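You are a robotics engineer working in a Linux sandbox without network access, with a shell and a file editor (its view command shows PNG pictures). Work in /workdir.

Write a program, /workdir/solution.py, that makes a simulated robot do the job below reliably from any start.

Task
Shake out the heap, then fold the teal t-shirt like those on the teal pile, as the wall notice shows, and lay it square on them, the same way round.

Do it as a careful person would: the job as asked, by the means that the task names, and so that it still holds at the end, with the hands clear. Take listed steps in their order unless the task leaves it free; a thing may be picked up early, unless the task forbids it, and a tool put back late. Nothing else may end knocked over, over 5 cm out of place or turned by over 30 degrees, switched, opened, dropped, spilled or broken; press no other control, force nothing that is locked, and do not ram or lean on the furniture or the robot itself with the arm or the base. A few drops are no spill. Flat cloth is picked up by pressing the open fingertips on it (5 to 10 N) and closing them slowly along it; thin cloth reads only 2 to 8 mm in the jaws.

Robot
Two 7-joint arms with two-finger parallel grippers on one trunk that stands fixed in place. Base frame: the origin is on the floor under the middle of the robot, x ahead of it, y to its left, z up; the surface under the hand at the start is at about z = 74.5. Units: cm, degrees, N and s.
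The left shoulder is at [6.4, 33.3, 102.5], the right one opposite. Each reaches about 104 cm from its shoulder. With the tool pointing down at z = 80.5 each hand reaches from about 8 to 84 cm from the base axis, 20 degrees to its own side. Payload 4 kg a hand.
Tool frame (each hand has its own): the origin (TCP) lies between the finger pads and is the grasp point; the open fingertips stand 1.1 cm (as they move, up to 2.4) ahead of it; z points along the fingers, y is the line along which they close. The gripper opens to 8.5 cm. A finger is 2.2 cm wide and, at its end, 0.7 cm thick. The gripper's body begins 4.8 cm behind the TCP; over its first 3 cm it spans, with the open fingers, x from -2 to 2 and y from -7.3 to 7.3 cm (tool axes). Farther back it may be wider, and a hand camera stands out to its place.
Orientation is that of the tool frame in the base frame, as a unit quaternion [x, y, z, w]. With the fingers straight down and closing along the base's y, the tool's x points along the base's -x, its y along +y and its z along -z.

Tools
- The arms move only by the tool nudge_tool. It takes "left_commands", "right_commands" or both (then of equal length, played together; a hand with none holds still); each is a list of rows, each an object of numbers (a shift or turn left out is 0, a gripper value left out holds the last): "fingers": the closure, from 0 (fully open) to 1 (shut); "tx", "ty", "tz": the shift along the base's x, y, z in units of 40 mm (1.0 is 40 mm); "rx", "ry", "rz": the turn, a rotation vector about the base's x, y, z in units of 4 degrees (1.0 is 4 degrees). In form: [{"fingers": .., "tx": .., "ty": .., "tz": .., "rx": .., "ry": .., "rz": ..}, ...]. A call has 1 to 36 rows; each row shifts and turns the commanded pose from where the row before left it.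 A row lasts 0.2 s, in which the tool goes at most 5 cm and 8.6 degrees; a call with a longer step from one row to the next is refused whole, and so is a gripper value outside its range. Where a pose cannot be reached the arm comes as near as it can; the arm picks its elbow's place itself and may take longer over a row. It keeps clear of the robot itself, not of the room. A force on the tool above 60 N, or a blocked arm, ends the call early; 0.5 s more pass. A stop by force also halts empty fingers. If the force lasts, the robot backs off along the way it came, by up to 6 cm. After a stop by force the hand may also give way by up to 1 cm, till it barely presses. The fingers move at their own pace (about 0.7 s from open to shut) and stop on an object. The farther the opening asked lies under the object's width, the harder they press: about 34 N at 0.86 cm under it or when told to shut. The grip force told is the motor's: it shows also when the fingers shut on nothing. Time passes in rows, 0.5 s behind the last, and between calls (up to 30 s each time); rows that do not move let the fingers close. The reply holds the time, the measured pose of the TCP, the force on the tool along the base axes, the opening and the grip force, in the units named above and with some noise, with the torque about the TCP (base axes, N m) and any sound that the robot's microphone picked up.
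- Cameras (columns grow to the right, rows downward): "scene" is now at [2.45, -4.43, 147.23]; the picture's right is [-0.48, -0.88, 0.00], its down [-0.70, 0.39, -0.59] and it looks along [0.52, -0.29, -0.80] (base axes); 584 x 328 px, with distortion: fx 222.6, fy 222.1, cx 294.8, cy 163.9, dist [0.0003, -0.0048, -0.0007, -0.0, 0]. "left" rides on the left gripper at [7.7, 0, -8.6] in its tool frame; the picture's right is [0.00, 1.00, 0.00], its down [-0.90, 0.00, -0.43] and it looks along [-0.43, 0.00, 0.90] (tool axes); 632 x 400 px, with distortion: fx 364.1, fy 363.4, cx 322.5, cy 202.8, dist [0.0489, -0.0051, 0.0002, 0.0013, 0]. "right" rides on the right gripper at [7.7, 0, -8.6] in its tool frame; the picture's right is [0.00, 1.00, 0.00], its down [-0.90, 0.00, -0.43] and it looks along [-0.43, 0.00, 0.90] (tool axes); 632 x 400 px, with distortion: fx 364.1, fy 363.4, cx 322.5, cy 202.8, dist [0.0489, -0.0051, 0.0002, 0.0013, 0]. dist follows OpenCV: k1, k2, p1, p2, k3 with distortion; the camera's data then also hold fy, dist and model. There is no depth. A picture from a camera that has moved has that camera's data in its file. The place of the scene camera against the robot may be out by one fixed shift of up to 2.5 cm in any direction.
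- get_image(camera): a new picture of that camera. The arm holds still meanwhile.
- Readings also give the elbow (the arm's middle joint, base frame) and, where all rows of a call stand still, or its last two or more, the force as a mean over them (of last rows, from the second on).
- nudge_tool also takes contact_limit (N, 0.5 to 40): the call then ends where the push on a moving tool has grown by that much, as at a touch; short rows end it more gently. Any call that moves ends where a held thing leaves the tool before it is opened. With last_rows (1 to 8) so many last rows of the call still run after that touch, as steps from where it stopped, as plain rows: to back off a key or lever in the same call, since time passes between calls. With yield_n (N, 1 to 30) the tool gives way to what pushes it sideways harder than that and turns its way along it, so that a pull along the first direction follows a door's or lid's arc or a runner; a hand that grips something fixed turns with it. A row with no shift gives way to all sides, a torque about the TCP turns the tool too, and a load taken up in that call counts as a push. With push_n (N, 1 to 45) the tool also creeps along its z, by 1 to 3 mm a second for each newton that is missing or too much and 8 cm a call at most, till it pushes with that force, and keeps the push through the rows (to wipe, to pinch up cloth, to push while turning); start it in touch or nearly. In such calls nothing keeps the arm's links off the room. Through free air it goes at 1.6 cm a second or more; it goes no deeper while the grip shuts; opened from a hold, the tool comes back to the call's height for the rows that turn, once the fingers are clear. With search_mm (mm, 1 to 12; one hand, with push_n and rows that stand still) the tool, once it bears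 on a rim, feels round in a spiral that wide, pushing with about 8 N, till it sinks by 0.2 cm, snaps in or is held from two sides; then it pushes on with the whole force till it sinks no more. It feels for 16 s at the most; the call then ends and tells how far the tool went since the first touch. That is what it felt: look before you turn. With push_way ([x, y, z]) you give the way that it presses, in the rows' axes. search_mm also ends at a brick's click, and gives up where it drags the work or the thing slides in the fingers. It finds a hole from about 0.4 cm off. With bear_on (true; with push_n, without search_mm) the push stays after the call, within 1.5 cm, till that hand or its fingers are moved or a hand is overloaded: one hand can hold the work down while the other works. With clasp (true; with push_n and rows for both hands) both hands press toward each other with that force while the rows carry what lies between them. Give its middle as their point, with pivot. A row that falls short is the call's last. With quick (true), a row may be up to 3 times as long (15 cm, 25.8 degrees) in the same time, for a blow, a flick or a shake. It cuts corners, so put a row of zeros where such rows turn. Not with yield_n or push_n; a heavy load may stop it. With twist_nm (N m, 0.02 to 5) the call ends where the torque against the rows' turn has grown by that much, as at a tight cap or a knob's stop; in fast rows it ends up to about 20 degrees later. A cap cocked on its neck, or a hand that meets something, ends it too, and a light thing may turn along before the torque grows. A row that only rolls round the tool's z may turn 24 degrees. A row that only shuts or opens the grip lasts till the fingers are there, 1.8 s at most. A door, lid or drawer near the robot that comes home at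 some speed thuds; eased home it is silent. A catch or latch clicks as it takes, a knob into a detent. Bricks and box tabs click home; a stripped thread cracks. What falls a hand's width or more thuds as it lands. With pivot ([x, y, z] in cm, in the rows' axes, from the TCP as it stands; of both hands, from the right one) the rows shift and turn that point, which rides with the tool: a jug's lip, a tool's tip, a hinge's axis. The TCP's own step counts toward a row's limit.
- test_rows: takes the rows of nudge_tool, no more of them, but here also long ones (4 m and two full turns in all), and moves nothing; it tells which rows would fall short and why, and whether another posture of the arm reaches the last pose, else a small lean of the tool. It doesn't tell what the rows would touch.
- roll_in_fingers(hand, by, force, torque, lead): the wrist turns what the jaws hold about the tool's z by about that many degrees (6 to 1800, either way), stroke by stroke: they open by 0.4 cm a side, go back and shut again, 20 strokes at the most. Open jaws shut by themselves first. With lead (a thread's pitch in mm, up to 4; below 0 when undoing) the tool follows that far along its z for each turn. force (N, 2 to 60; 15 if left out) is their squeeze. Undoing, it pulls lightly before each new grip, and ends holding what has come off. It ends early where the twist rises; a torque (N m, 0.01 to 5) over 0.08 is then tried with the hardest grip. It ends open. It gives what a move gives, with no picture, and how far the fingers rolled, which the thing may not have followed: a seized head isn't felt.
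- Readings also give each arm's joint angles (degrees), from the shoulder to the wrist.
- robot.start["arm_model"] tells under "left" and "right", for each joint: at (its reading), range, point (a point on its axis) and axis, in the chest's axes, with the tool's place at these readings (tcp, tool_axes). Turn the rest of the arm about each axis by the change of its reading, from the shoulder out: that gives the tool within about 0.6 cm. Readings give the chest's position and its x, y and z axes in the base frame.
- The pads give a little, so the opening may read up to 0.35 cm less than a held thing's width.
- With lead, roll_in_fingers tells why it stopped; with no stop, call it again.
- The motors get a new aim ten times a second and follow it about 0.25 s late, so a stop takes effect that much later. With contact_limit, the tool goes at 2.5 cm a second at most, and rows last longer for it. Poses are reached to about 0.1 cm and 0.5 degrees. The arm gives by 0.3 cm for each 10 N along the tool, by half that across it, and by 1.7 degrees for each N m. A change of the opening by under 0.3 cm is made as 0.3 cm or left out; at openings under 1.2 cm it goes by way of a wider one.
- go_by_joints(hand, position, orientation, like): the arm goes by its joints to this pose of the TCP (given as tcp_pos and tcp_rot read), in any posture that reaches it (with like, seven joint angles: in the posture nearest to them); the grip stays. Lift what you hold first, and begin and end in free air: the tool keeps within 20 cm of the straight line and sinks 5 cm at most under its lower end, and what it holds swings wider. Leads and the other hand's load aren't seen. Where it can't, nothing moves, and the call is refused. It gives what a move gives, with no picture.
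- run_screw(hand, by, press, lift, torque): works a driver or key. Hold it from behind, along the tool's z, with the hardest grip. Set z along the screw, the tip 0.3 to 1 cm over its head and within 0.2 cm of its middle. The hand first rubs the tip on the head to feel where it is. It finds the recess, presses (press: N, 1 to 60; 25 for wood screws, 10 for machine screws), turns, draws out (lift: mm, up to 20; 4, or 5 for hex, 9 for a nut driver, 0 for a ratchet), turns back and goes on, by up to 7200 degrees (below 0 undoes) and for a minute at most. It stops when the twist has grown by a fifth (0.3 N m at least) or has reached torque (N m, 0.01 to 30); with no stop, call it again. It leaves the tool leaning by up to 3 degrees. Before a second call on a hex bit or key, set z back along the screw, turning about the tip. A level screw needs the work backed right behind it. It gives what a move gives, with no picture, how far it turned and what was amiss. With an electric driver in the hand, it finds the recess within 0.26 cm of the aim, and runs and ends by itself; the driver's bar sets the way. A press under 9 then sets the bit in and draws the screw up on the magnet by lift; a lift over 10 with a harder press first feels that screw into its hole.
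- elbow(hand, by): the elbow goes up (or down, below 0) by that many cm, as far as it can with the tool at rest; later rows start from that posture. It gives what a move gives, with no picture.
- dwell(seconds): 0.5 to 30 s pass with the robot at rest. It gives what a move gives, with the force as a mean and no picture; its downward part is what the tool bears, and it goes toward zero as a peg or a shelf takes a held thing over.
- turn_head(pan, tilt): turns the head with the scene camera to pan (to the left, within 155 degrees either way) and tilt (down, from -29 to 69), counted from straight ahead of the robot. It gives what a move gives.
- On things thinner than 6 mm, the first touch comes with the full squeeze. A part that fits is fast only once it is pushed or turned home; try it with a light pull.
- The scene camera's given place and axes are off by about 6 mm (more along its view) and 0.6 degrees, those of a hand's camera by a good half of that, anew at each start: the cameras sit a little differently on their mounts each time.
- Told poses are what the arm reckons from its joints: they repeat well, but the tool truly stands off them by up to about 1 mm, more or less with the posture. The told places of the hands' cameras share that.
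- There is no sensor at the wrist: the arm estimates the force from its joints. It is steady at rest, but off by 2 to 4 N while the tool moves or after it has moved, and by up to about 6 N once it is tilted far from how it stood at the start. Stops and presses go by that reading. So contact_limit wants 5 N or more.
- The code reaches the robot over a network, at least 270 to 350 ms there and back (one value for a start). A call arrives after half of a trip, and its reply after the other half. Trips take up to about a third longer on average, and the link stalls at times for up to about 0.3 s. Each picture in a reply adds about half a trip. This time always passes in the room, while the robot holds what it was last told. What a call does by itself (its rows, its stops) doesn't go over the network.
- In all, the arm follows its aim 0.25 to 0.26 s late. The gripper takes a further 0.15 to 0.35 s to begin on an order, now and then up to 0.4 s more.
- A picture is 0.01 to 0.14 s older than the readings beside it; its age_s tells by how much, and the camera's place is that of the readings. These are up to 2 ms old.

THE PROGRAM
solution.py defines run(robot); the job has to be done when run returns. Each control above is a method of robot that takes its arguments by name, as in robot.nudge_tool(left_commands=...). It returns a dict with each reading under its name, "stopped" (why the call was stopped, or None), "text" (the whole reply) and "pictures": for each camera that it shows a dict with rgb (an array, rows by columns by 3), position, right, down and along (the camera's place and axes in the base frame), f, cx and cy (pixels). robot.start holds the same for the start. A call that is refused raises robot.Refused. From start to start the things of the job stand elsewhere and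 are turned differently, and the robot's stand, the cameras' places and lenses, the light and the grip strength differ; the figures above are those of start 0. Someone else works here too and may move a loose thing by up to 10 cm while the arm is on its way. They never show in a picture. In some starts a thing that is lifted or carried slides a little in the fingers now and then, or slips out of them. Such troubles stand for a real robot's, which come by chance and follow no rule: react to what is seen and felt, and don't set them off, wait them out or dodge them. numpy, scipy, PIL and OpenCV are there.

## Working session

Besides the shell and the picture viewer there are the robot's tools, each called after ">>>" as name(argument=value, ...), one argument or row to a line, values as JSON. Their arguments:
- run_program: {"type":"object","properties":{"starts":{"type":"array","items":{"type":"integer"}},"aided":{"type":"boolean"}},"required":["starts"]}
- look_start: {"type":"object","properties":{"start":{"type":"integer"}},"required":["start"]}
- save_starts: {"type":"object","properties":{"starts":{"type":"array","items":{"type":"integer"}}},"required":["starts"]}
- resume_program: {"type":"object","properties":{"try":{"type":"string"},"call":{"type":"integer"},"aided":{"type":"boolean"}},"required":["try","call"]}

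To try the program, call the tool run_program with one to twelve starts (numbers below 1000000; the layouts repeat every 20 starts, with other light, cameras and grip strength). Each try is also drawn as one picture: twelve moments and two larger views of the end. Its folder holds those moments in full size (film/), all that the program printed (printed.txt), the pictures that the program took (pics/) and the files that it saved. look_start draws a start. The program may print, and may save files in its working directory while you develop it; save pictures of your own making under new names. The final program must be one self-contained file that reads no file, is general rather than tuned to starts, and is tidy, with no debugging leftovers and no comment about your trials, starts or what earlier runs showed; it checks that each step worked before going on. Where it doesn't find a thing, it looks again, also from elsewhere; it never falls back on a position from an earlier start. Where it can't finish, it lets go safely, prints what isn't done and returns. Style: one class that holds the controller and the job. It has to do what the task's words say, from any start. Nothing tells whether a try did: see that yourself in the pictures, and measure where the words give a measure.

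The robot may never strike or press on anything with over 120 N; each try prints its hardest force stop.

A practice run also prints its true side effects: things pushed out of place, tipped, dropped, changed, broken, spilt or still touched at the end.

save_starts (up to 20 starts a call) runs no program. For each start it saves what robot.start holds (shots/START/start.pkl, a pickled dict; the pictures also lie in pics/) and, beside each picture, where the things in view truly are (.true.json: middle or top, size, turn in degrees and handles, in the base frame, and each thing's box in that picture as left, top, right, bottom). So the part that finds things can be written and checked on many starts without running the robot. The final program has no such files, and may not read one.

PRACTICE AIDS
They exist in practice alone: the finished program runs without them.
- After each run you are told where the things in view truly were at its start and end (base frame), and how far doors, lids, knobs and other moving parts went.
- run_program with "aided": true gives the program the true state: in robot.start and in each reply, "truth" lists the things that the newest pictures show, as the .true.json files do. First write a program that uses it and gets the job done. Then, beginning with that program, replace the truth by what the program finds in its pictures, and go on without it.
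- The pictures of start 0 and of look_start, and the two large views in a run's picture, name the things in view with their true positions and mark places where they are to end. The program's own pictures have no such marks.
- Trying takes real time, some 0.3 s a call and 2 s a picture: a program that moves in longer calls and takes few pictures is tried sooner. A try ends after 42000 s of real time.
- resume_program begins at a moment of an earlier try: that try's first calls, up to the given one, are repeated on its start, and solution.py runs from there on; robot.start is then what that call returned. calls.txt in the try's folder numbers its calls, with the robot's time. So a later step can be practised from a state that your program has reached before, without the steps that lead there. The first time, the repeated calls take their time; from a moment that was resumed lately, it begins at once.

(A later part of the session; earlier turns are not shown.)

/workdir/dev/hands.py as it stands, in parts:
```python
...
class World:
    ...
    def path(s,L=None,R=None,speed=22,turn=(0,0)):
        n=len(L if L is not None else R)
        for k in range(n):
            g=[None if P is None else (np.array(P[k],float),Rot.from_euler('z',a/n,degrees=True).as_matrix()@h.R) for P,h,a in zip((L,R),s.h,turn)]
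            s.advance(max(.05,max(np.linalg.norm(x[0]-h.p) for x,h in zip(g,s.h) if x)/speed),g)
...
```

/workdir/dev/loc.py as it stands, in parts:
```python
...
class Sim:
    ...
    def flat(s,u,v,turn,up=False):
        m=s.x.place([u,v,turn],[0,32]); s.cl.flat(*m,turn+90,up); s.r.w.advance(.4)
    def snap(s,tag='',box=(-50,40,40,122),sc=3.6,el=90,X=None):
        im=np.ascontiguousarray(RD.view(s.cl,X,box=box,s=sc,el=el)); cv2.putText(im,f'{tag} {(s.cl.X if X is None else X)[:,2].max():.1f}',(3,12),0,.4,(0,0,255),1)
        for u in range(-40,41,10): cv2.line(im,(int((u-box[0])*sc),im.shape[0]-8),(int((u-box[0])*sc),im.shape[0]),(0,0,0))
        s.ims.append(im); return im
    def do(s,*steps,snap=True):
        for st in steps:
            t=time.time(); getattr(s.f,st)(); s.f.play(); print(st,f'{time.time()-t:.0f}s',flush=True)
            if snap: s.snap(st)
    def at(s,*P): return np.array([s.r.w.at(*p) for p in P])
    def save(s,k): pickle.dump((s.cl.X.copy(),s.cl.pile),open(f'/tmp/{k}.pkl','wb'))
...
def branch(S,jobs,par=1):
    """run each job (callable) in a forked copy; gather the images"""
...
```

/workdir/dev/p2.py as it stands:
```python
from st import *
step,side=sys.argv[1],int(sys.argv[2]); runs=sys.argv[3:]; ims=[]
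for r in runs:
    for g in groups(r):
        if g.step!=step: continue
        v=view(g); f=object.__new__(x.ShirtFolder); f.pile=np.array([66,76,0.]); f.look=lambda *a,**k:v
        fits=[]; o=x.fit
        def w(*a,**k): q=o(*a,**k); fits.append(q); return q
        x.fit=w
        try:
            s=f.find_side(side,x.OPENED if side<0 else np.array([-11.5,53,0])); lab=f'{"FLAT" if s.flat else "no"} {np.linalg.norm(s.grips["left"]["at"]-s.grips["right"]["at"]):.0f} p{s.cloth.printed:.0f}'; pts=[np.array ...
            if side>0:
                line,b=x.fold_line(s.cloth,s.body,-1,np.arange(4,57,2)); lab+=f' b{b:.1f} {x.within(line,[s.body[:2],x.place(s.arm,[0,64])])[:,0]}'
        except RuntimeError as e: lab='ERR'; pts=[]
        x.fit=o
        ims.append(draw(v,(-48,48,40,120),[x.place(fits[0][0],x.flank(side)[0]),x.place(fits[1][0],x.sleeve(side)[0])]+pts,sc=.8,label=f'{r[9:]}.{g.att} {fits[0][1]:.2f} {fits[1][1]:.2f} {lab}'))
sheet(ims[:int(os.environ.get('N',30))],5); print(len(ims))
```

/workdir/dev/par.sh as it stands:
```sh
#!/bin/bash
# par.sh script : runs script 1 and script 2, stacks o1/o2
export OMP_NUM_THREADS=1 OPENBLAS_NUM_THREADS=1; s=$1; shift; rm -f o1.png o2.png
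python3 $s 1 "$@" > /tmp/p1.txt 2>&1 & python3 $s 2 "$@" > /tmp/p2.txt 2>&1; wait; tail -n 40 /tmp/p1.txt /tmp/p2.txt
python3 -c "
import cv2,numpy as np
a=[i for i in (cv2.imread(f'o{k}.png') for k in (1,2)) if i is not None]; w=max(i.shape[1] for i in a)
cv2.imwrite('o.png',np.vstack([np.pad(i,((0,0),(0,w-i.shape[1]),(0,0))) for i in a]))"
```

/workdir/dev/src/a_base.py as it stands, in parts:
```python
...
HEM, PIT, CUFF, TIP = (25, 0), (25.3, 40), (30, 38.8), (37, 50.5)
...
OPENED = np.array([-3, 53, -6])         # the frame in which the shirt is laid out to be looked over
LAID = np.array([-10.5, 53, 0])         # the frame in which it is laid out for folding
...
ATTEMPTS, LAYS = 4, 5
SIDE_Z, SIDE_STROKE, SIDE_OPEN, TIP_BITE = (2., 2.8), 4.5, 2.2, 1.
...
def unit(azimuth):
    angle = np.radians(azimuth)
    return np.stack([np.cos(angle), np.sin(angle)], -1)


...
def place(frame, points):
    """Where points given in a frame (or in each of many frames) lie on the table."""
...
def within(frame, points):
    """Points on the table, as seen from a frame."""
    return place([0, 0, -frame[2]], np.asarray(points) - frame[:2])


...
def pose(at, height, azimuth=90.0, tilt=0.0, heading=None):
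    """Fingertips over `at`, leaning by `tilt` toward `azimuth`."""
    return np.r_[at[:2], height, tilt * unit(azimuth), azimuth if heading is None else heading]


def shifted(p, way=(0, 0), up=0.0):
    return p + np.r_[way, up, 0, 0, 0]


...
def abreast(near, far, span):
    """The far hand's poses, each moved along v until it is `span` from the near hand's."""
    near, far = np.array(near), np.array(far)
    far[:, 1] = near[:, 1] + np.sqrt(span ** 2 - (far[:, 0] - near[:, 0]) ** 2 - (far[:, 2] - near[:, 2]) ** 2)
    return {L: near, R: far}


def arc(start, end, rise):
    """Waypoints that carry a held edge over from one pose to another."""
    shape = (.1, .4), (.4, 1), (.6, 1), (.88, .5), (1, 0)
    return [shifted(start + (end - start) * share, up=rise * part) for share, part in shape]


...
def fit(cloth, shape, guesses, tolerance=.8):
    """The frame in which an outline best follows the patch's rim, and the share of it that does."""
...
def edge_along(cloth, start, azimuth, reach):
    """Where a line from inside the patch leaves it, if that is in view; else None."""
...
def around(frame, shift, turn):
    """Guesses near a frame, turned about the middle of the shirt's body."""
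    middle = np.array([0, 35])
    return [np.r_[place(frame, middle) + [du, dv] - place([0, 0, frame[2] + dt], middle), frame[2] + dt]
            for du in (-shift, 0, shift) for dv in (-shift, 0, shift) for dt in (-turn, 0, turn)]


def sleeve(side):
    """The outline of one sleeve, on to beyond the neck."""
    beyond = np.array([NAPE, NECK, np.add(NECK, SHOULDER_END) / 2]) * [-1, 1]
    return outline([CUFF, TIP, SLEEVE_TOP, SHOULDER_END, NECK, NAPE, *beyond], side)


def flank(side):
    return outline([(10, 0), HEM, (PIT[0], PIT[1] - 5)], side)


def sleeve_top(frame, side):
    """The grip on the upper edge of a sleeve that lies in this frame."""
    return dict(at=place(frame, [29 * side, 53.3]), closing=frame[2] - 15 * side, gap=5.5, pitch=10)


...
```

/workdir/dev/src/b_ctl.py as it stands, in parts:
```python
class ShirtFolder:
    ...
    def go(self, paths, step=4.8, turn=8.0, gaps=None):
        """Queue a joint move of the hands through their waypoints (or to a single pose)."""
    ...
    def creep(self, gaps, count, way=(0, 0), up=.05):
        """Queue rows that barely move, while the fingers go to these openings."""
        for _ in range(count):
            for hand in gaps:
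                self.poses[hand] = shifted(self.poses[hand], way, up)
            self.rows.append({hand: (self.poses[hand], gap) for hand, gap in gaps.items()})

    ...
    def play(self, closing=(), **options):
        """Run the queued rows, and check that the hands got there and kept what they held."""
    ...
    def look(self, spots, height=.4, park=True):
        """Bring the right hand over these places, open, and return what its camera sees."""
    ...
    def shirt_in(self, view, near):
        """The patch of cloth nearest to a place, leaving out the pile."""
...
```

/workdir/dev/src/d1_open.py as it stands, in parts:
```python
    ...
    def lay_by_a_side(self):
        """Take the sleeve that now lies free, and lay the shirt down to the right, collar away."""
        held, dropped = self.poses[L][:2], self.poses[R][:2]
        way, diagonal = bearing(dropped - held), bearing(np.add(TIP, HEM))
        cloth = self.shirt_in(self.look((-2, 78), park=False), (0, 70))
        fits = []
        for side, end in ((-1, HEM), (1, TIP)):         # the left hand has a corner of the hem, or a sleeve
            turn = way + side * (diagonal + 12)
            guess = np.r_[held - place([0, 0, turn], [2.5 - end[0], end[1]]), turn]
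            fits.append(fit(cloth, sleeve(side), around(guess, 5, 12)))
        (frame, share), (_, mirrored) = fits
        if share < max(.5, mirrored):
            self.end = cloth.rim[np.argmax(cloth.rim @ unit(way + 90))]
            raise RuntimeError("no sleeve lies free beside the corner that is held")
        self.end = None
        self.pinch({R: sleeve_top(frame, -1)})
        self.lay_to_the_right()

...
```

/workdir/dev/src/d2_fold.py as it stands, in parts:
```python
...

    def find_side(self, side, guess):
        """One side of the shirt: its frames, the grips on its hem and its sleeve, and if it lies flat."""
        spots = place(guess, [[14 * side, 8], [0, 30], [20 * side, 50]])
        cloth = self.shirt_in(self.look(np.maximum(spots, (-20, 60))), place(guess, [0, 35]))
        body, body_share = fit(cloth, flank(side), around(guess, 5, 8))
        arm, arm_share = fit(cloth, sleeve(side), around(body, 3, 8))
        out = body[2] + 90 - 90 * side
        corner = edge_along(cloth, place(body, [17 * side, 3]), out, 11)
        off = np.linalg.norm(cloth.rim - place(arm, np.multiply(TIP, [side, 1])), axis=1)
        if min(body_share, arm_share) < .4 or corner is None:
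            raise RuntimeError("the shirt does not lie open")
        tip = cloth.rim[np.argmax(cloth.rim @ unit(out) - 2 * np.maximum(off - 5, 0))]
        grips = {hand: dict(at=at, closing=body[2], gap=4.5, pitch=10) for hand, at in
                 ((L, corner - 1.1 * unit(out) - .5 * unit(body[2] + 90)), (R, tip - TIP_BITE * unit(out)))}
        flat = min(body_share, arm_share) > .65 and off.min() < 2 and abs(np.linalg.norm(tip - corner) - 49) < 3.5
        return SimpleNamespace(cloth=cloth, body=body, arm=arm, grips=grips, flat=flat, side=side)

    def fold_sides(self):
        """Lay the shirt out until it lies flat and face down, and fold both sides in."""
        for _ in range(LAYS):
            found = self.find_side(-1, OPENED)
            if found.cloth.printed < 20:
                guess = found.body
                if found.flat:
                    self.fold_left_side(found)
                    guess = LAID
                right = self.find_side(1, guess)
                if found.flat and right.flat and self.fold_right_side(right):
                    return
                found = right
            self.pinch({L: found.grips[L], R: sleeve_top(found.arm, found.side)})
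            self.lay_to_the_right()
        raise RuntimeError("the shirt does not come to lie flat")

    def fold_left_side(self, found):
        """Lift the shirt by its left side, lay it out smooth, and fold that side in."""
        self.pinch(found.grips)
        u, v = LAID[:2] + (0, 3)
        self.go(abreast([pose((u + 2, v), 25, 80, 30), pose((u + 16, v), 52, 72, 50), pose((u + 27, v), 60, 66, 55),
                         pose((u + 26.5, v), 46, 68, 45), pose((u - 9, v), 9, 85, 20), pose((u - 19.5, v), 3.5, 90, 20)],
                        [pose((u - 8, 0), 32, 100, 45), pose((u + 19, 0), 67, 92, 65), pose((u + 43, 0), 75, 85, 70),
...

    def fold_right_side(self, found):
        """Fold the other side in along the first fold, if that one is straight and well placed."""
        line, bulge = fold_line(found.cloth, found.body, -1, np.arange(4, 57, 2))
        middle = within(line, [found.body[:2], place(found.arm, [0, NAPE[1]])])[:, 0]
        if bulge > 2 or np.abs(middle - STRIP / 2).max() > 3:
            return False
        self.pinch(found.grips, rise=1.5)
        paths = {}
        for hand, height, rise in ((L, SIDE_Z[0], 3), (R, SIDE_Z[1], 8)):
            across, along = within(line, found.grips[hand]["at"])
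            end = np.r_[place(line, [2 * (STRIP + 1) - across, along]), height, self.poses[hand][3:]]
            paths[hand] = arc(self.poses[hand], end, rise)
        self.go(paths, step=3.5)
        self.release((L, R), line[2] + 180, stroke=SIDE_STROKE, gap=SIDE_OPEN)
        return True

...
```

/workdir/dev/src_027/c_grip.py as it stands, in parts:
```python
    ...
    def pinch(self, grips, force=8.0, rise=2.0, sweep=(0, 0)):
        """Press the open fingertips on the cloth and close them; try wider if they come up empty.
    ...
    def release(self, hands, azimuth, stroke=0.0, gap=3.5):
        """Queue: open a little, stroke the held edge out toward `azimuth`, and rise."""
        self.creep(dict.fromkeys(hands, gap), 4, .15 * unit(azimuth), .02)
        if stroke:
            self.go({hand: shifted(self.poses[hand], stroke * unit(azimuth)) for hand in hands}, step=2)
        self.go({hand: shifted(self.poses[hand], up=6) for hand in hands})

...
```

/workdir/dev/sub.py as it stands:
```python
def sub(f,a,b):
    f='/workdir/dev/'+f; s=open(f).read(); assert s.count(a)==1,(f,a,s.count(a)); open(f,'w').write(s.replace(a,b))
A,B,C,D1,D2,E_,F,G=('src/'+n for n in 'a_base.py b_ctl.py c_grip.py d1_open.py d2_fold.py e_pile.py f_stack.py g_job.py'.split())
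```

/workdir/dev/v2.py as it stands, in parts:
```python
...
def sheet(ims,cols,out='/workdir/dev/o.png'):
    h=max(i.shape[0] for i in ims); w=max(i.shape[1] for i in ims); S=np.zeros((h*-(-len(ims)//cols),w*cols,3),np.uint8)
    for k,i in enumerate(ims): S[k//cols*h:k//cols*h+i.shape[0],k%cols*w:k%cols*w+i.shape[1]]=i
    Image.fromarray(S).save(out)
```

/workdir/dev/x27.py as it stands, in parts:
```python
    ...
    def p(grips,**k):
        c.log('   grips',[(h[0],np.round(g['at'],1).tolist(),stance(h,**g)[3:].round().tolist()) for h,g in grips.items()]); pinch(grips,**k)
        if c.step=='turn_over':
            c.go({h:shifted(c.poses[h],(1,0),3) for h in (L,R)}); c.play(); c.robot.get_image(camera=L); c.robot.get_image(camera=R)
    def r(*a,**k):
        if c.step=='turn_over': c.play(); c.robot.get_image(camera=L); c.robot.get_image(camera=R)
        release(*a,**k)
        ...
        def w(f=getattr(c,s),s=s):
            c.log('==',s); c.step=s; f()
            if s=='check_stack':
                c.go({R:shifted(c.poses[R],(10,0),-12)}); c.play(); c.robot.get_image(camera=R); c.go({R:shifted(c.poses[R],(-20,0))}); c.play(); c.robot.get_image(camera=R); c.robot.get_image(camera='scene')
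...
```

View /workdir/dev/o.png

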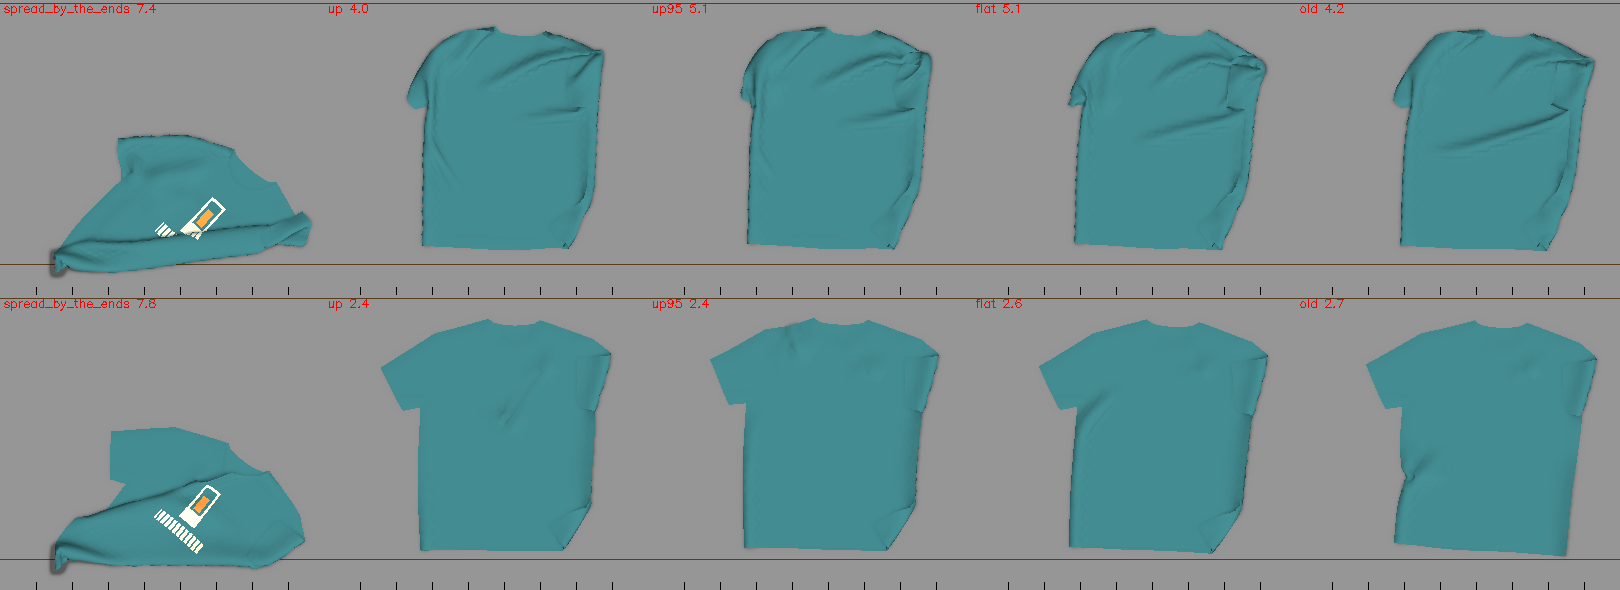

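```bash
cd /workdir/dev; cat > /tmp/e2.py <<'EOF'
import sys; sys.path.insert(0,'/workdir/dev')
from sub import *
s=open('/workdir/dev/'+D1).read()
s=s[:s.index('        self.lay_to_the_right()')]+'''        self.lay_to_the_right(50.5)

    def lay_to_the_right(self, span):
        """Hang the shirt from the side that the hands hold, and lay it down with that side on the right."""
        self.go(abreast([pose((-28, 52), 24, 90, 35), pose((-32, 45), 58, 92, 55)],
                        [pose((-20, 0), 30, 95, 50), pose((-42, 0), 68, 122, 80)], span))
        self.creep({L: 0, R: 0}, 2)
        self.go(abreast([pose((-29, 55), 45, 90, 45), pose((9, 55.5), 10, 70, 30), pose((16, 55.5), 4, 65, 30)],
                        [pose((-25, 0), 53, 110, 70), pose((20, 0), 11, 88, 28), pose((27, 0), 4, 84, 25)], span))
        self.release((L, R), 0, gap=4.5)
'''
open('/workdir/dev/'+D1,'w').write(s)
s=open('/workdir/dev/'+D2).read()
a,b=s.index('    def find_side'),s.index('    def fold_right_side')
s=s[:a]+'''    def find_side(self, side, guess):
        """One side of the shirt: its frames, the grips on its hem and its sleeve, and if it lies flat."""
        spots = place(guess, [[14 * side, 8], [0, 30], [20 * side, 50]])
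        cloth = self.shirt_in(self.look(np.maximum(spots, (-20, 60))), place(guess, [0, 35]))
        body, body_share = fit(cloth, flank(side), around(guess, 5, 8))
        arm, arm_share = fit(cloth, sleeve(side), around(body, 3, 8))
        out = body[2] + 90 - 90 * side
        corner = edge_along(cloth, place(body, [17 * side, 2.5]), out, 11)
        if min(body_share, arm_share) < .45 or corner is None:
            raise RuntimeError("the shirt does not lie open")
        tip = cloth.rim[np.argmin(np.linalg.norm(cloth.rim - place(arm, [side * (TIP[0] + 4), TIP[1]]), axis=1))]
        grips = {hand: dict(at=edge - bite * unit(out), closing=body[2], gap=4.5, pitch=10)
                 for hand, edge, bite in ((L, corner, 1.1), (R, tip, TIP_BITE))}
        tucked = TIP[0] - side * within(arm, tip)[0]
        slack = within(arm, corner)[1] - 2.5
        return SimpleNamespace(side=side, cloth=cloth, body=body, arm=arm, grips=grips, tucked=max(tucked, 0),
                               slack=np.clip(slack, 0, 2.5), flat=min(body_share, arm_share) > .6 and tucked < 6.5 and slack < 5.5)

    def take_side(self, found, grips):
        """Pinch a side with both hands. Returns how far apart they then hold it taut."""
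        self.pinch(grips, rise=1.5)
        return np.linalg.norm(grips[R]["at"] - grips[L]["at"]) + found.slack + .3

    def fold_sides(self):
        """Lay the shirt out until it lies flat and face down, and fold both sides in."""
        for _ in range(LAYS):
            found = self.find_side(-1, OPENED)
            if found.flat and found.cloth.printed < 20:
                self.fold_left_side(found)
                found = self.find_side(1, LAID)
                if found.flat and self.fold_right_side(found):
                    return
            self.lay_to_the_right(self.take_side(found, {**found.grips, R: sleeve_top(found.arm, found.side)}))
        raise RuntimeError("the shirt does not come to lie flat")

    def fold_left_side(self, found):
        """Lift the shirt by its left side, lay it out smooth, and fold that side in."""
        span, short = self.take_side(found, found.grips), found.tucked
        u, v = LAID[:2] + (0, 3)
        near = [pose((u + 2, v), 25, 80, 30), pose((u + 16, v), 52, 72, 50), pose((u + 27, v), 60, 66, 55),
                pose((u + 26.5, v), 46, 68, 45), pose((u - 9, v), 9, 85, 20), pose((u - 19.5, v), 3.5, 90, 20)]
        far = [pose((u - 6, 0), 34, 100, 45), pose((u + 19, 0), 67, 92, 65), pose((u + 43, 0), 75, 85, 70),
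               pose((u + 28, 0), 60, 88, 55), pose((u - 11, 0), 21, 100, 45), pose((u - 28.5 + .4 * short, 0), 12, 112, 50)]
        self.go(abreast(near, [shifted(p, up=-.93 * short) for p in far], span))
        self.play()
        ends = abreast([pose((u - 11, v), SIDE_Z[0], 90, 15)], [pose((u + 2 - short, 0), SIDE_Z[1], 98, 40)], span - .3)
        self.go({hand: arc(self.poses[hand], ends[hand][0], rise) for hand, rise in ((L, 2), (R, 5))}, step=3.5)
        self.release((L, R), 0, stroke=SIDE_STROKE, gap=SIDE_OPEN)

'''+s[b:]
s=s.replace("        self.pinch(found.grips, rise=1.5)\n        paths = {}","        self.take_side(found, found.grips)\n        paths = {}")
open('/workdir/dev/'+D2,'w').write(s)
EOF
python3 /tmp/e2.py; cat > l3.py <<'EOF'
from loc import *
k=int(sys.argv[1])
def chain(seed,Lb):
    S=Sim(Lb=Lb); x=S.x; f=S.f; L,R=x.L,x.R
    S.flat(-5,52,(10,-10,25,-5)[seed],up=False)
    tip=S.at((37,50.5))[0][:2]; f.end=tip
    f.find_heap=lambda:f.shirt_in(f.look([tip,(-5,75)],1),tip)
    o=f.lay_to_the_right
    def l(s): print('span',s); o(s); f.play(); S.snap('right')
    f.lay_to_the_right=l
    o2=f.fold_left_side
    def l2(a): o2(a); f.play(); S.snap('left')
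    f.fold_left_side=l2
    o3=f.find_side
    def l3(*a): r=o3(*a); print('side',a[0],r.body,r.arm,r.flat,round(r.cloth.printed),r.tucked,r.slack,flush=True); return r
    f.find_side=l3
    ofl=x.fold_line
    def fl(*a): r=ofl(*a); print('line',r); return r
    x.fold_line=fl
    try: S.do('hang_and_shake','spread_by_the_ends','lay_by_a_side',snap=False); S.do('fold_sides'); S.save(f'st{seed}'); print(S.at((0,0),(0,30),(0,64))); S.do('fold_hem'); S.save(f'pk{seed}')
    except RuntimeError as e: print('ERR',e); S.snap('err')
    return S.ims
RD.sheet(chain(k-1,(1.7,2.0)[k-1]),5,f'o{k}.png')
EOF
time ./par.sh l3.py
```

```text
==> /tmp/p1.txt <==
hang_and_shake 25s
spread_by_the_ends 22s
span 50.5
lay_by_a_side 23s
side -1 [ 2.4 53.3 -1.3] [-0.5 49.4 -7.7] False 0 6.4922068281488166 1.4577156982110644
span 51.51109557810159
side -1 [-1.  53.1 -8.2] [-0.4 50.2 -9. ] True 103 3.1017618448658624 2.4157378491351276
span 51.27105281476281
side -1 [ 0.5 52.8 -6.1] [ 1.  49.2 -9.8] False 0 5.514673810954328 1.7794596472622404
span 51.18237026624774
side -1 [ -0.5  53.8 -11.8] [  0.8  48.6 -16.1] False 102 3.0431492427571953 2.5
span 50.87913442952675
side -1 [  0.1  55.6 -13.8] [  6.5  47.3 -14.8] False 0 2.274264894793454 2.5
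span 47.71703796536625
ERR the shirt does not come to lie flat

==> /tmp/p2.txt <==
hang_and_shake 24s
spread_by_the_ends 15s
span 50.5
lay_by_a_side 28s
side -1 [ 1.3 51.4 -0.6] [ 0.8 49.8 -2.8] True 0 0.4071381050786229 0.7168371114894194
    clear (10.7, 2.8, 0.7, 3)
side 1 [-9.8 52.3 -1.1] [-9.8 51.4 -1.2] True 0 0.23316146265005955 0.9099385222682725
line (array([-24. ,  52.5,  -0.9]), np.float64(0.29436696478127433))
    clear (8.1, 1.9, 0.2, 11)
    clear (8.1, 1.9, 0.2, 5)
    clear (8.7, 1.9, 0.2, 0)
fold_sides 45s
[[ -8.6  51.9   0.3]
 [ -8.1  81.2   0.3]
 [ -6.9 115.    0.1]]
line (array([-23. ,  51.8,  -1.4]), np.float64(0.24992191160203936))
line (array([ 3.6, 51.8,  0. ]), np.float64(0.050000000000003895))
fold_hem 30s
real	2m22.904s
user	4m39.063s
sys	0m0.920s
```

View /workdir/dev/o.png

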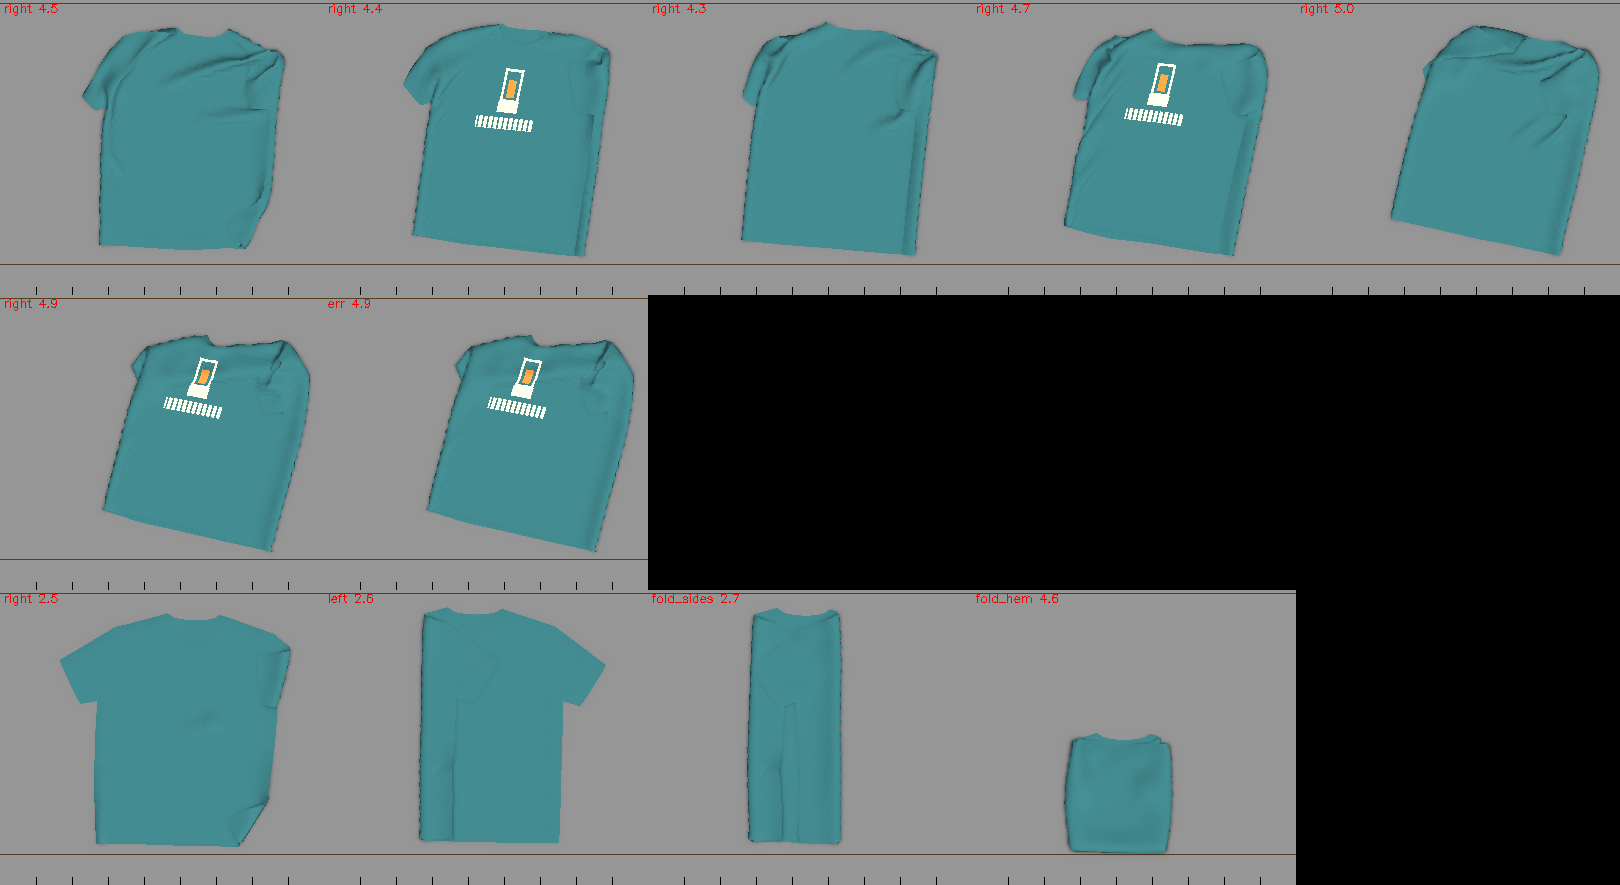

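```bash
cd /workdir/dev; cat > l6.py <<'EOF'
from loc import *
k=int(sys.argv[1])
S=Sim(Lb=1.7); x=S.x; f=S.f; L,R=x.L,x.R; pose=x.pose
F=np.array([0,52,-6.]); S.flat(*F); f.go({R:pose((-12,90),30,95,30),L:x.PARKED}); f.play()
def lay(tag,grip,closing,gap,a,b,span,dh=0):
    def j():
        f.pinch({L:dict(at=x.place(F,[-23.9,2.5]),closing=F[2],gap=4.5,pitch=10),R:dict(at=x.place(F,grip),closing=F[2]+closing,gap=gap,pitch=10)})
        n=len(a)-3
        f.go(x.abreast([pose(p[:2],*p[2:]) for p in a[:n]],[pose((p[0],0),*p[1:]) for p in b[:n]],span)); f.creep({L:0,R:0},2); f.play()
        print(tag,(S.at((0,64),(20,61),(37,50.5))-f.poses[R][:3]*[1,1,0]).round().tolist())
        f.go(x.abreast([pose(p[:2],*p[2:]) for p in a[n:]],[pose((p[0],0),*p[1:]) for p in b[n:]],span)); f.release((L,R),0,gap=4.5); f.play(); S.snap(tag)
    return j
A=[(-28,52,24,90,35),(-32,45,58,92,55),(-29,55,45,90,45),(9,55.5,10,70,30),(16,55.5,4,65,30)]
B=[(-20,30,95,50),(-42,68,122,80),(-25,53,110,70),(20,11,88,28),(27,4,84,25)]
A2=[(-12,56,24,85,35),(0,52,58,80,55)]+A[1:]; B2=[(-8,30,95,50),(10,68,90,70)]+B[1:]
B3=[(-20,30,95,50,125),(-42,68,122,80,165),(-25,53,110,70,150),(20,11,88,28,100),(27,4,84,25)]
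B4=[(-20,30,95,50,70),(-42,68,122,80,80),(-25,53,110,70,75),(20,11,88,28),(27,4,84,25)]
g=(-29,53.3)
if k==1: J=[lay('base',g,15,5.5,A,B,51),lay('over',g,15,5.5,A2,B2,51),lay('roll+',g,15,5.5,A,B3,51),lay('roll-',g,15,5.5,A,B4,51),lay('cl-20',g,-20,5.5,A,B,51)]
else: J=[lay('cl50',g,50,5.5,A,B,51),lay('sh',(-22,58),15,5.5,A,B,55.5),lay('sh edge',(-24,58.2),-65,4.5,A,B,55),lay('edge',(-29.5,55.3),-55,4.5,A,B,52.5),lay('tip',(-36,50.5),0,4.5,A,[(-20,36,95,50),(-40,74,122,85),(-23,58,110,70),(25,11,88,28),(33,4,84,25)],50)]
RD.sheet(branch(S,J),5,f'o{k}.png')
EOF
time ./par.sh l6.py
```

```text
==> /tmp/p1.txt <==
base [[2.0, 10.0, 43.0], [2.0, 6.0, 63.0], [-5.0, -1.0, 65.0]]
over [[3.0, 10.0, 43.0], [2.0, 6.0, 64.0], [-5.0, -1.0, 65.0]]
roll+ [[-5.0, 7.0, 44.0], [-2.0, 5.0, 65.0], [-3.0, -1.0, 63.0]]
roll- [[3.0, 10.0, 42.0], [3.0, 6.0, 62.0], [-4.0, 0.0, 67.0]]
cl-20 [[-6.0, 4.0, 41.0], [-5.0, 4.0, 62.0], [-4.0, -2.0, 64.0]]

==> /tmp/p2.txt <==
cl50 [[5.0, 7.0, 40.0], [4.0, 4.0, 61.0], [-5.0, 1.0, 66.0]]
sh [[-2.0, 6.0, 49.0], [1.0, 1.0, 69.0], [-5.0, -3.0, 56.0]]
sh edge [[3.0, 5.0, 46.0], [2.0, 1.0, 66.0], [-4.0, -3.0, 58.0]]
    clear (10.7, 2.2, 0.3, 25)
edge [[1.0, 8.0, 40.0], [1.0, 5.0, 61.0], [-4.0, -1.0, 62.0]]
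tip [[-6.0, 3.0, 39.0], [-5.0, 2.0, 59.0], [0.0, -2.0, 76.0]]
real	1m10.972s
user	2m11.732s
sys	0m0.788s
```

View /workdir/dev/o.png

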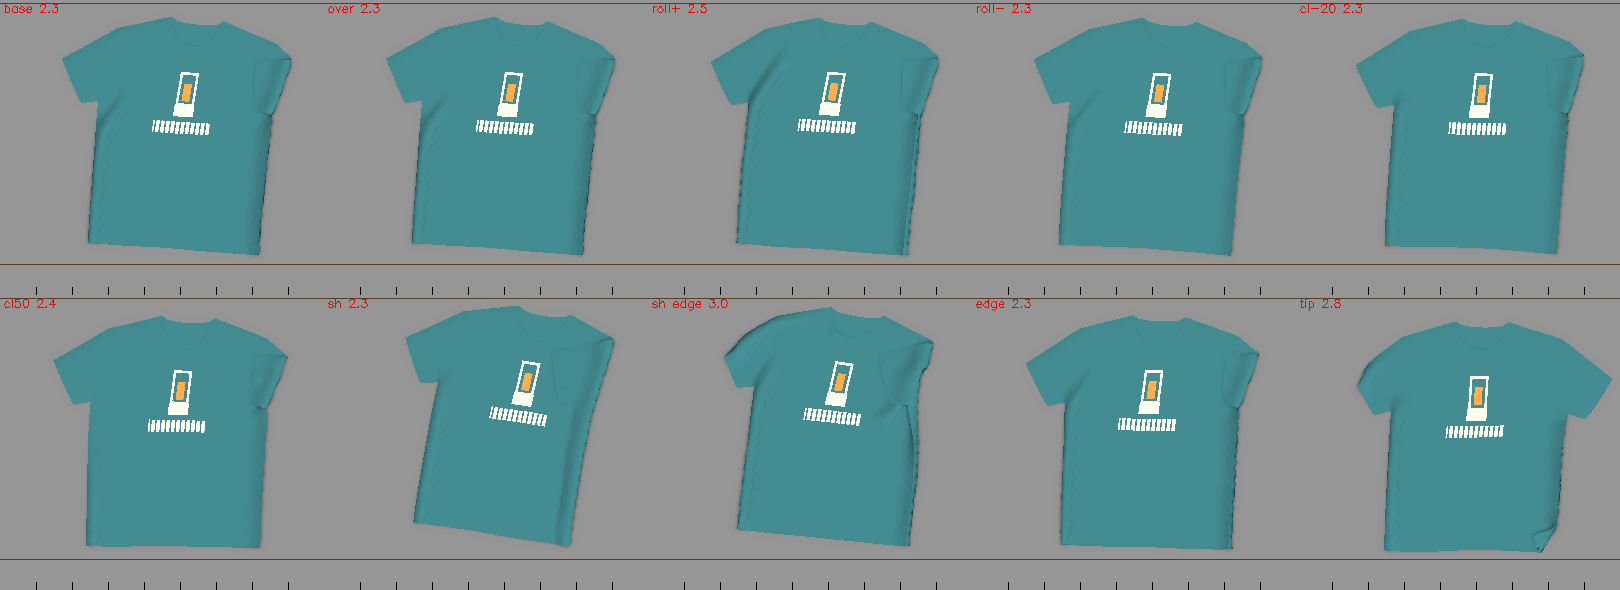

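```bash
cd /workdir/dev; cat > l7.py <<'EOF'
from loc import *
k=int(sys.argv[1])
S=Sim(Lb=1.7); x=S.x; f=S.f; L,R=x.L,x.R; pose=x.pose
S.flat(-5,52,(10,20)[k-1],up=False); tip=S.at((37,50.5))[0][:2]; f.end=tip
f.find_heap=lambda:f.shirt_in(f.look([tip,(-5,75)],1),tip)
S.do('hang_and_shake','spread_by_the_ends',snap=False)
f.lay_to_the_right=lambda s:None
S.do('lay_by_a_side',snap=False)
for h in S.r.w.h: print(S.cl.M[h.ids,:2].min(0),S.cl.M[h.ids,:2].max(0))
def front(tag=''):
    X=np.array(S.cl.X,float); Y=np.c_[X[:,0],X[:,2]+45,-X[:,1]+130]; p=S.cl.pile; S.cl.pile=(300,0,0); S.snap(tag,X=Y,sc=2.6); S.snap(X=np.c_[X[:,1]-80,X[:,2]+45,-X[:,0]+60],sc=2.6); S.cl.pile=p
def lay(tag,a,b,span):
    def j():
        n=len(a)-3
        f.go(x.abreast([pose(p[:2],*p[2:]) for p in a[:n]],[pose((p[0],0),*p[1:]) for p in b[:n]],span)); f.creep({L:0,R:0},2); f.play()
        print(tag,(S.at((0,64),(20,61),(37,50.5),(30,39),(25,0))-f.poses[R][:3]*[1,1,0]).round().tolist()); front(tag)
        f.go(x.abreast([pose(p[:2],*p[2:]) for p in a[n:]],[pose((p[0],0),*p[1:]) for p in b[n:]],span)); f.release((L,R),0,gap=4.5); f.play(); S.snap(tag,sc=2.6)
    return j
A=[(-28,52,24,90,35),(-32,45,58,92,55),(-29,55,45,90,45),(9,55.5,10,70,30),(16,55.5,4,65,30)]
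B=[(-20,30,95,50),(-42,68,122,80),(-25,53,110,70),(20,11,88,28),(27,4,84,25)]
A2=[(-28,52,24,90,35),(-32,43,60,92,55)]+A[2:]; B2=[(-20,30,95,50),(-41,73,122,85)]+B[2:]
A3=[(-28,52,24,90,35),(-32,43,54,92,55)]+A[2:]
J=[lay('base',A,B,50.5),lay('slack',A,B,47.5),lay('high',A2,B2,50.5),lay('tilt',A3,B2,50.5)]
RD.sheet(branch(S,J),6,f'o{k}.png')
EOF
time ./par.sh l7.py
```

```text
==> /tmp/p1.txt <==
hang_and_shake 24s
spread_by_the_ends 22s
lay_by_a_side 12s
[-25.   0.] [-18.2   3.8]
[-32.2  48.2] [-22.8  57.5]
base [[-1.0, 7.0, 43.0], [3.0, 7.0, 24.0], [10.0, -1.0, 8.0], [6.0, -11.0, 14.0], [17.0, -47.0, 16.0]]
slack [[-1.0, 8.0, 43.0], [3.0, 8.0, 24.0], [10.0, -0.0, 9.0], [6.0, -9.0, 13.0], [17.0, -46.0, 16.0]]
high [[-1.0, 8.0, 48.0], [4.0, 8.0, 29.0], [10.0, -1.0, 13.0], [5.0, -9.0, 18.0], [16.0, -45.0, 19.0]]
tilt [[3.0, 10.0, 48.0], [7.0, 8.0, 30.0], [9.0, -1.0, 13.0], [1.0, -6.0, 17.0], [17.0, -38.0, 14.0]]

==> /tmp/p2.txt <==
    clear (9.9, 2.1, 1.2, 29)
    clear (9.3, 1.9, 1.2, 0)
hang_and_shake 18s
spread_by_the_ends 16s
lay_by_a_side 3s
[-25.   0.] [-16.8   5.7]
[-32.2  49.9] [-24.7  56.2]
base [[2.0, 8.0, 43.0], [2.0, 8.0, 23.0], [8.0, -1.0, 7.0], [6.0, -12.0, 12.0], [15.0, -50.0, 18.0]]
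slack [[2.0, 9.0, 43.0], [4.0, 9.0, 24.0], [8.0, 0.0, 7.0], [6.0, -10.0, 11.0], [15.0, -48.0, 18.0]]
high [[1.0, 9.0, 48.0], [4.0, 10.0, 29.0], [7.0, 1.0, 12.0], [6.0, -9.0, 16.0], [13.0, -48.0, 20.0]]
tilt [[1.0, 9.0, 48.0], [-0.0, 9.0, 28.0], [2.0, 4.0, 11.0], [8.0, -3.0, 15.0], [12.0, -42.0, 14.0]]
real	1m36.555s
user	3m0.544s
sys	0m0.824s
```

View /workdir/dev/o.png

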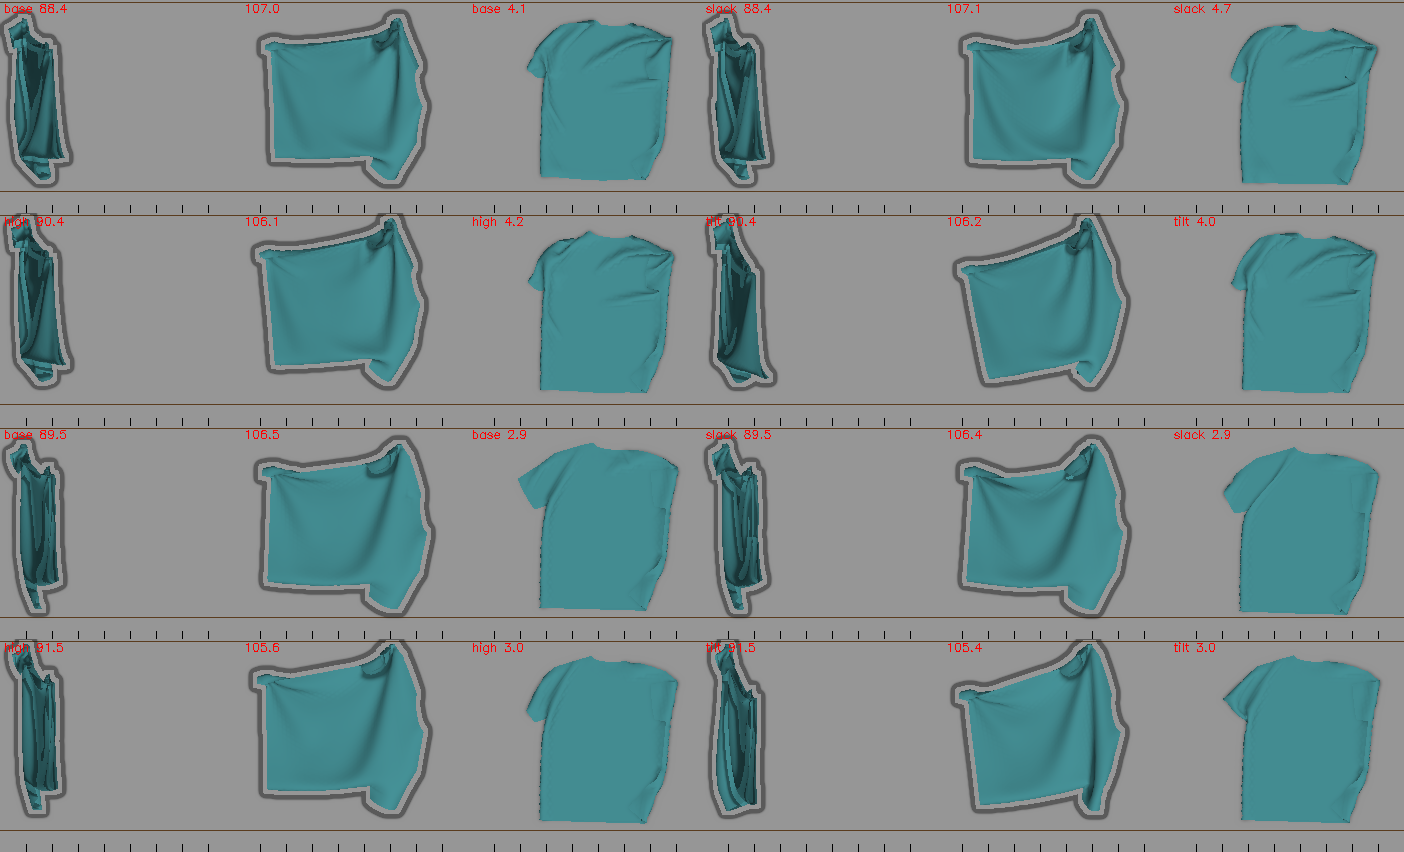

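```bash
cd /workdir/dev; sed -i "s/lab=f'{\"FLAT\" if s.flat else \"no\"} .*printed:.0f}'; pts/lab=f'{\"FLAT\" if s.flat else \"no\"} t{s.tucked:.1f} s{s.slack:.1f}'; pts/" p2.py; python3 p2.py fold_right_side 1 027_start{4..15}
```

```text
10
```

View /workdir/dev/o.png

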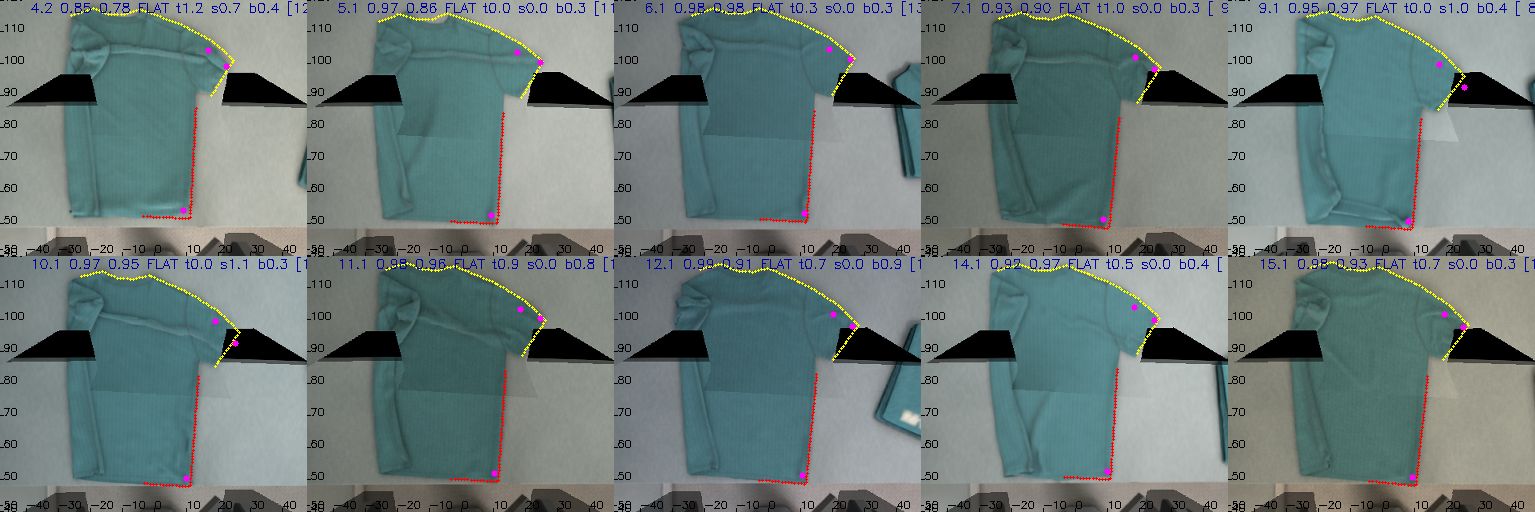

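```bash
cd /workdir/dev; cat hm.py; cat t3.py; ls /workdir/runs | tail -22 | tr '\n' ' '
```

```text
from st import *
from scipy import ndimage as nd
def heights(P,frame,lo=0,hi=11,half=(20,23),px=6):
    a,b=np.meshgrid(np.arange(-half[0],half[0],1/px),np.arange(half[1],-half[1],-1/px)); uv=x.place(frame,np.dstack([a,b]))
    G=[]
    for p in P:
        g=np.log(p['rgb'].astype(np.float32).sum(2)+10); g=cv2.GaussianBlur(g,(0,0),.7)-cv2.GaussianBlur(g,(0,0),4); G.append(g)
    zs=np.arange(lo,hi,.15); C=[]
    bl=lambda z:cv2.GaussianBlur(z,(0,0),px*.7)
    for z in zs:
        W=[]
        for p,g in zip(P,G):
            c,r=(t.astype(np.float32) for t in x.project(p,np.dstack([uv,0*a+z]))); W.append(cv2.remap(g,c,r,cv2.INTER_LINEAR))
        s=0;n=0
        for i in range(len(W)):
            for j in range(i):
                s=s+bl(W[i]*W[j])/np.sqrt(bl(W[i]**2)*bl(W[j]**2)+1e-10); n+=1
        C.append(s/n)
    C=np.array(C); C=nd.gaussian_filter(C,(1,2,2)); H=nd.median_filter(zs[C.argmax(0)],7)
    c,r=(t.astype(np.float32) for t in x.project(P[0],np.dstack([uv,nd.gaussian_filter(H,3)]))); rgb=cv2.remap(P[0]['rgb'],c,r,cv2.INTER_LINEAR)
    return H,(255*(rgb/255)**.75).astype(np.uint8),C.max(0)
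def show(H,rgb,base,half=(20,23),px=6,label=''):
    im=cv2.applyColorMap(np.clip((H-base)/6*255,0,255).astype(np.uint8),cv2.COLORMAP_JET)[...,::-1].copy()
    for i in range(20,H.shape[0],30):
        for j in range(12,H.shape[1]-15,27): cv2.putText(im,f'{H[i,j+8]-base:.1f}',(j,i+3),0,.3,(0,0,0))
    for m in (im,rgb): cv2.rectangle(m,(int((half[0]-14.3)*px),int((half[1]-18.6)*px)),(int((half[0]+14.3)*px),int((half[1]+18.6)*px)),(255,255,255))
    cv2.putText(rgb,label,(3,12),0,.45,(200,0,0))
    return [cv2.resize(m,None,fx=1.5,fy=1.5,interpolation=cv2.INTER_CUBIC) for m in (rgb,im)]
if __name__=='__main__':
    ims=[]
    for r in sys.argv[1:]:
        g=[g for g in groups(r) if g.step=='check_stack'][-1]
        L=open(f'/workdir/runs/{r}/log.txt').read(); L=L[:L.rindex('== check_stack')]+L[L.rindex('== check_stack'):].split('== return')[0]
        fr=np.array(re.findall(r' pile \[([^\]]*)\]',L)[-1].split(),float)
        H,rgb,q=heights([pic(r,n) for n in g.pics if 'right' in n][:3],fr); ims+=show(H,rgb,3.9,label=r)
    sheet(ims,4)
from st import *
runs=sys.argv[1:]; ims=[]
for r in runs:
    for g in groups(r):
        if g.step=='check_stack':
            print(r,g.pics)
            for n in g.pics[:3]:
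                if 'right' in n:
                    p=pic(r,n); a=(255*(p['rgb']/255)**.75).astype(np.uint8); a=cv2.resize(a,None,fx=.8,fy=.8,interpolation=cv2.INTER_AREA); cv2.putText(a,r[9:]+' '+n,(3,14),0,.5,(200,0,0)); ims.append(a)
            ims+=[ims[0]*0]*(-len(ims)%3)
sheet(ims,3)
023_start7 024_start0 025_start0 025_start1 025_start2 025_start3 026_start0 026_start1 026_start2 026_start3 027_start10 027_start11 027_start12 027_start13 027_start14 027_start15 027_start4 027_start5 027_start6 027_start7 027_start8 027_start9 
```

```bash
cd /workdir/dev; grep -l "== check_stack" /workdir/runs/02[67]*/log.txt; python3 hm.py $(grep -l "== check_stack" /workdir/runs/027*/log.txt | xargs -n1 dirname | xargs -n1 basename)
```

```text
/workdir/runs/027_start11/log.txt
/workdir/runs/027_start14/log.txt
/workdir/runs/027_start4/log.txt
/workdir/runs/027_start5/log.txt
/workdir/runs/027_start9/log.txtTraceback (most recent call last):
  File "/workdir/dev/hm.py", line 32, in <module>
    g=[g for g in groups(r) if g.step=='check_stack'][-1]
      ~~~~~~~~~~~~~~~~~~~~~~~~~~~~~~~~~~~~~~~~~~~~~~~^^^^
IndexError: list index out of range
```

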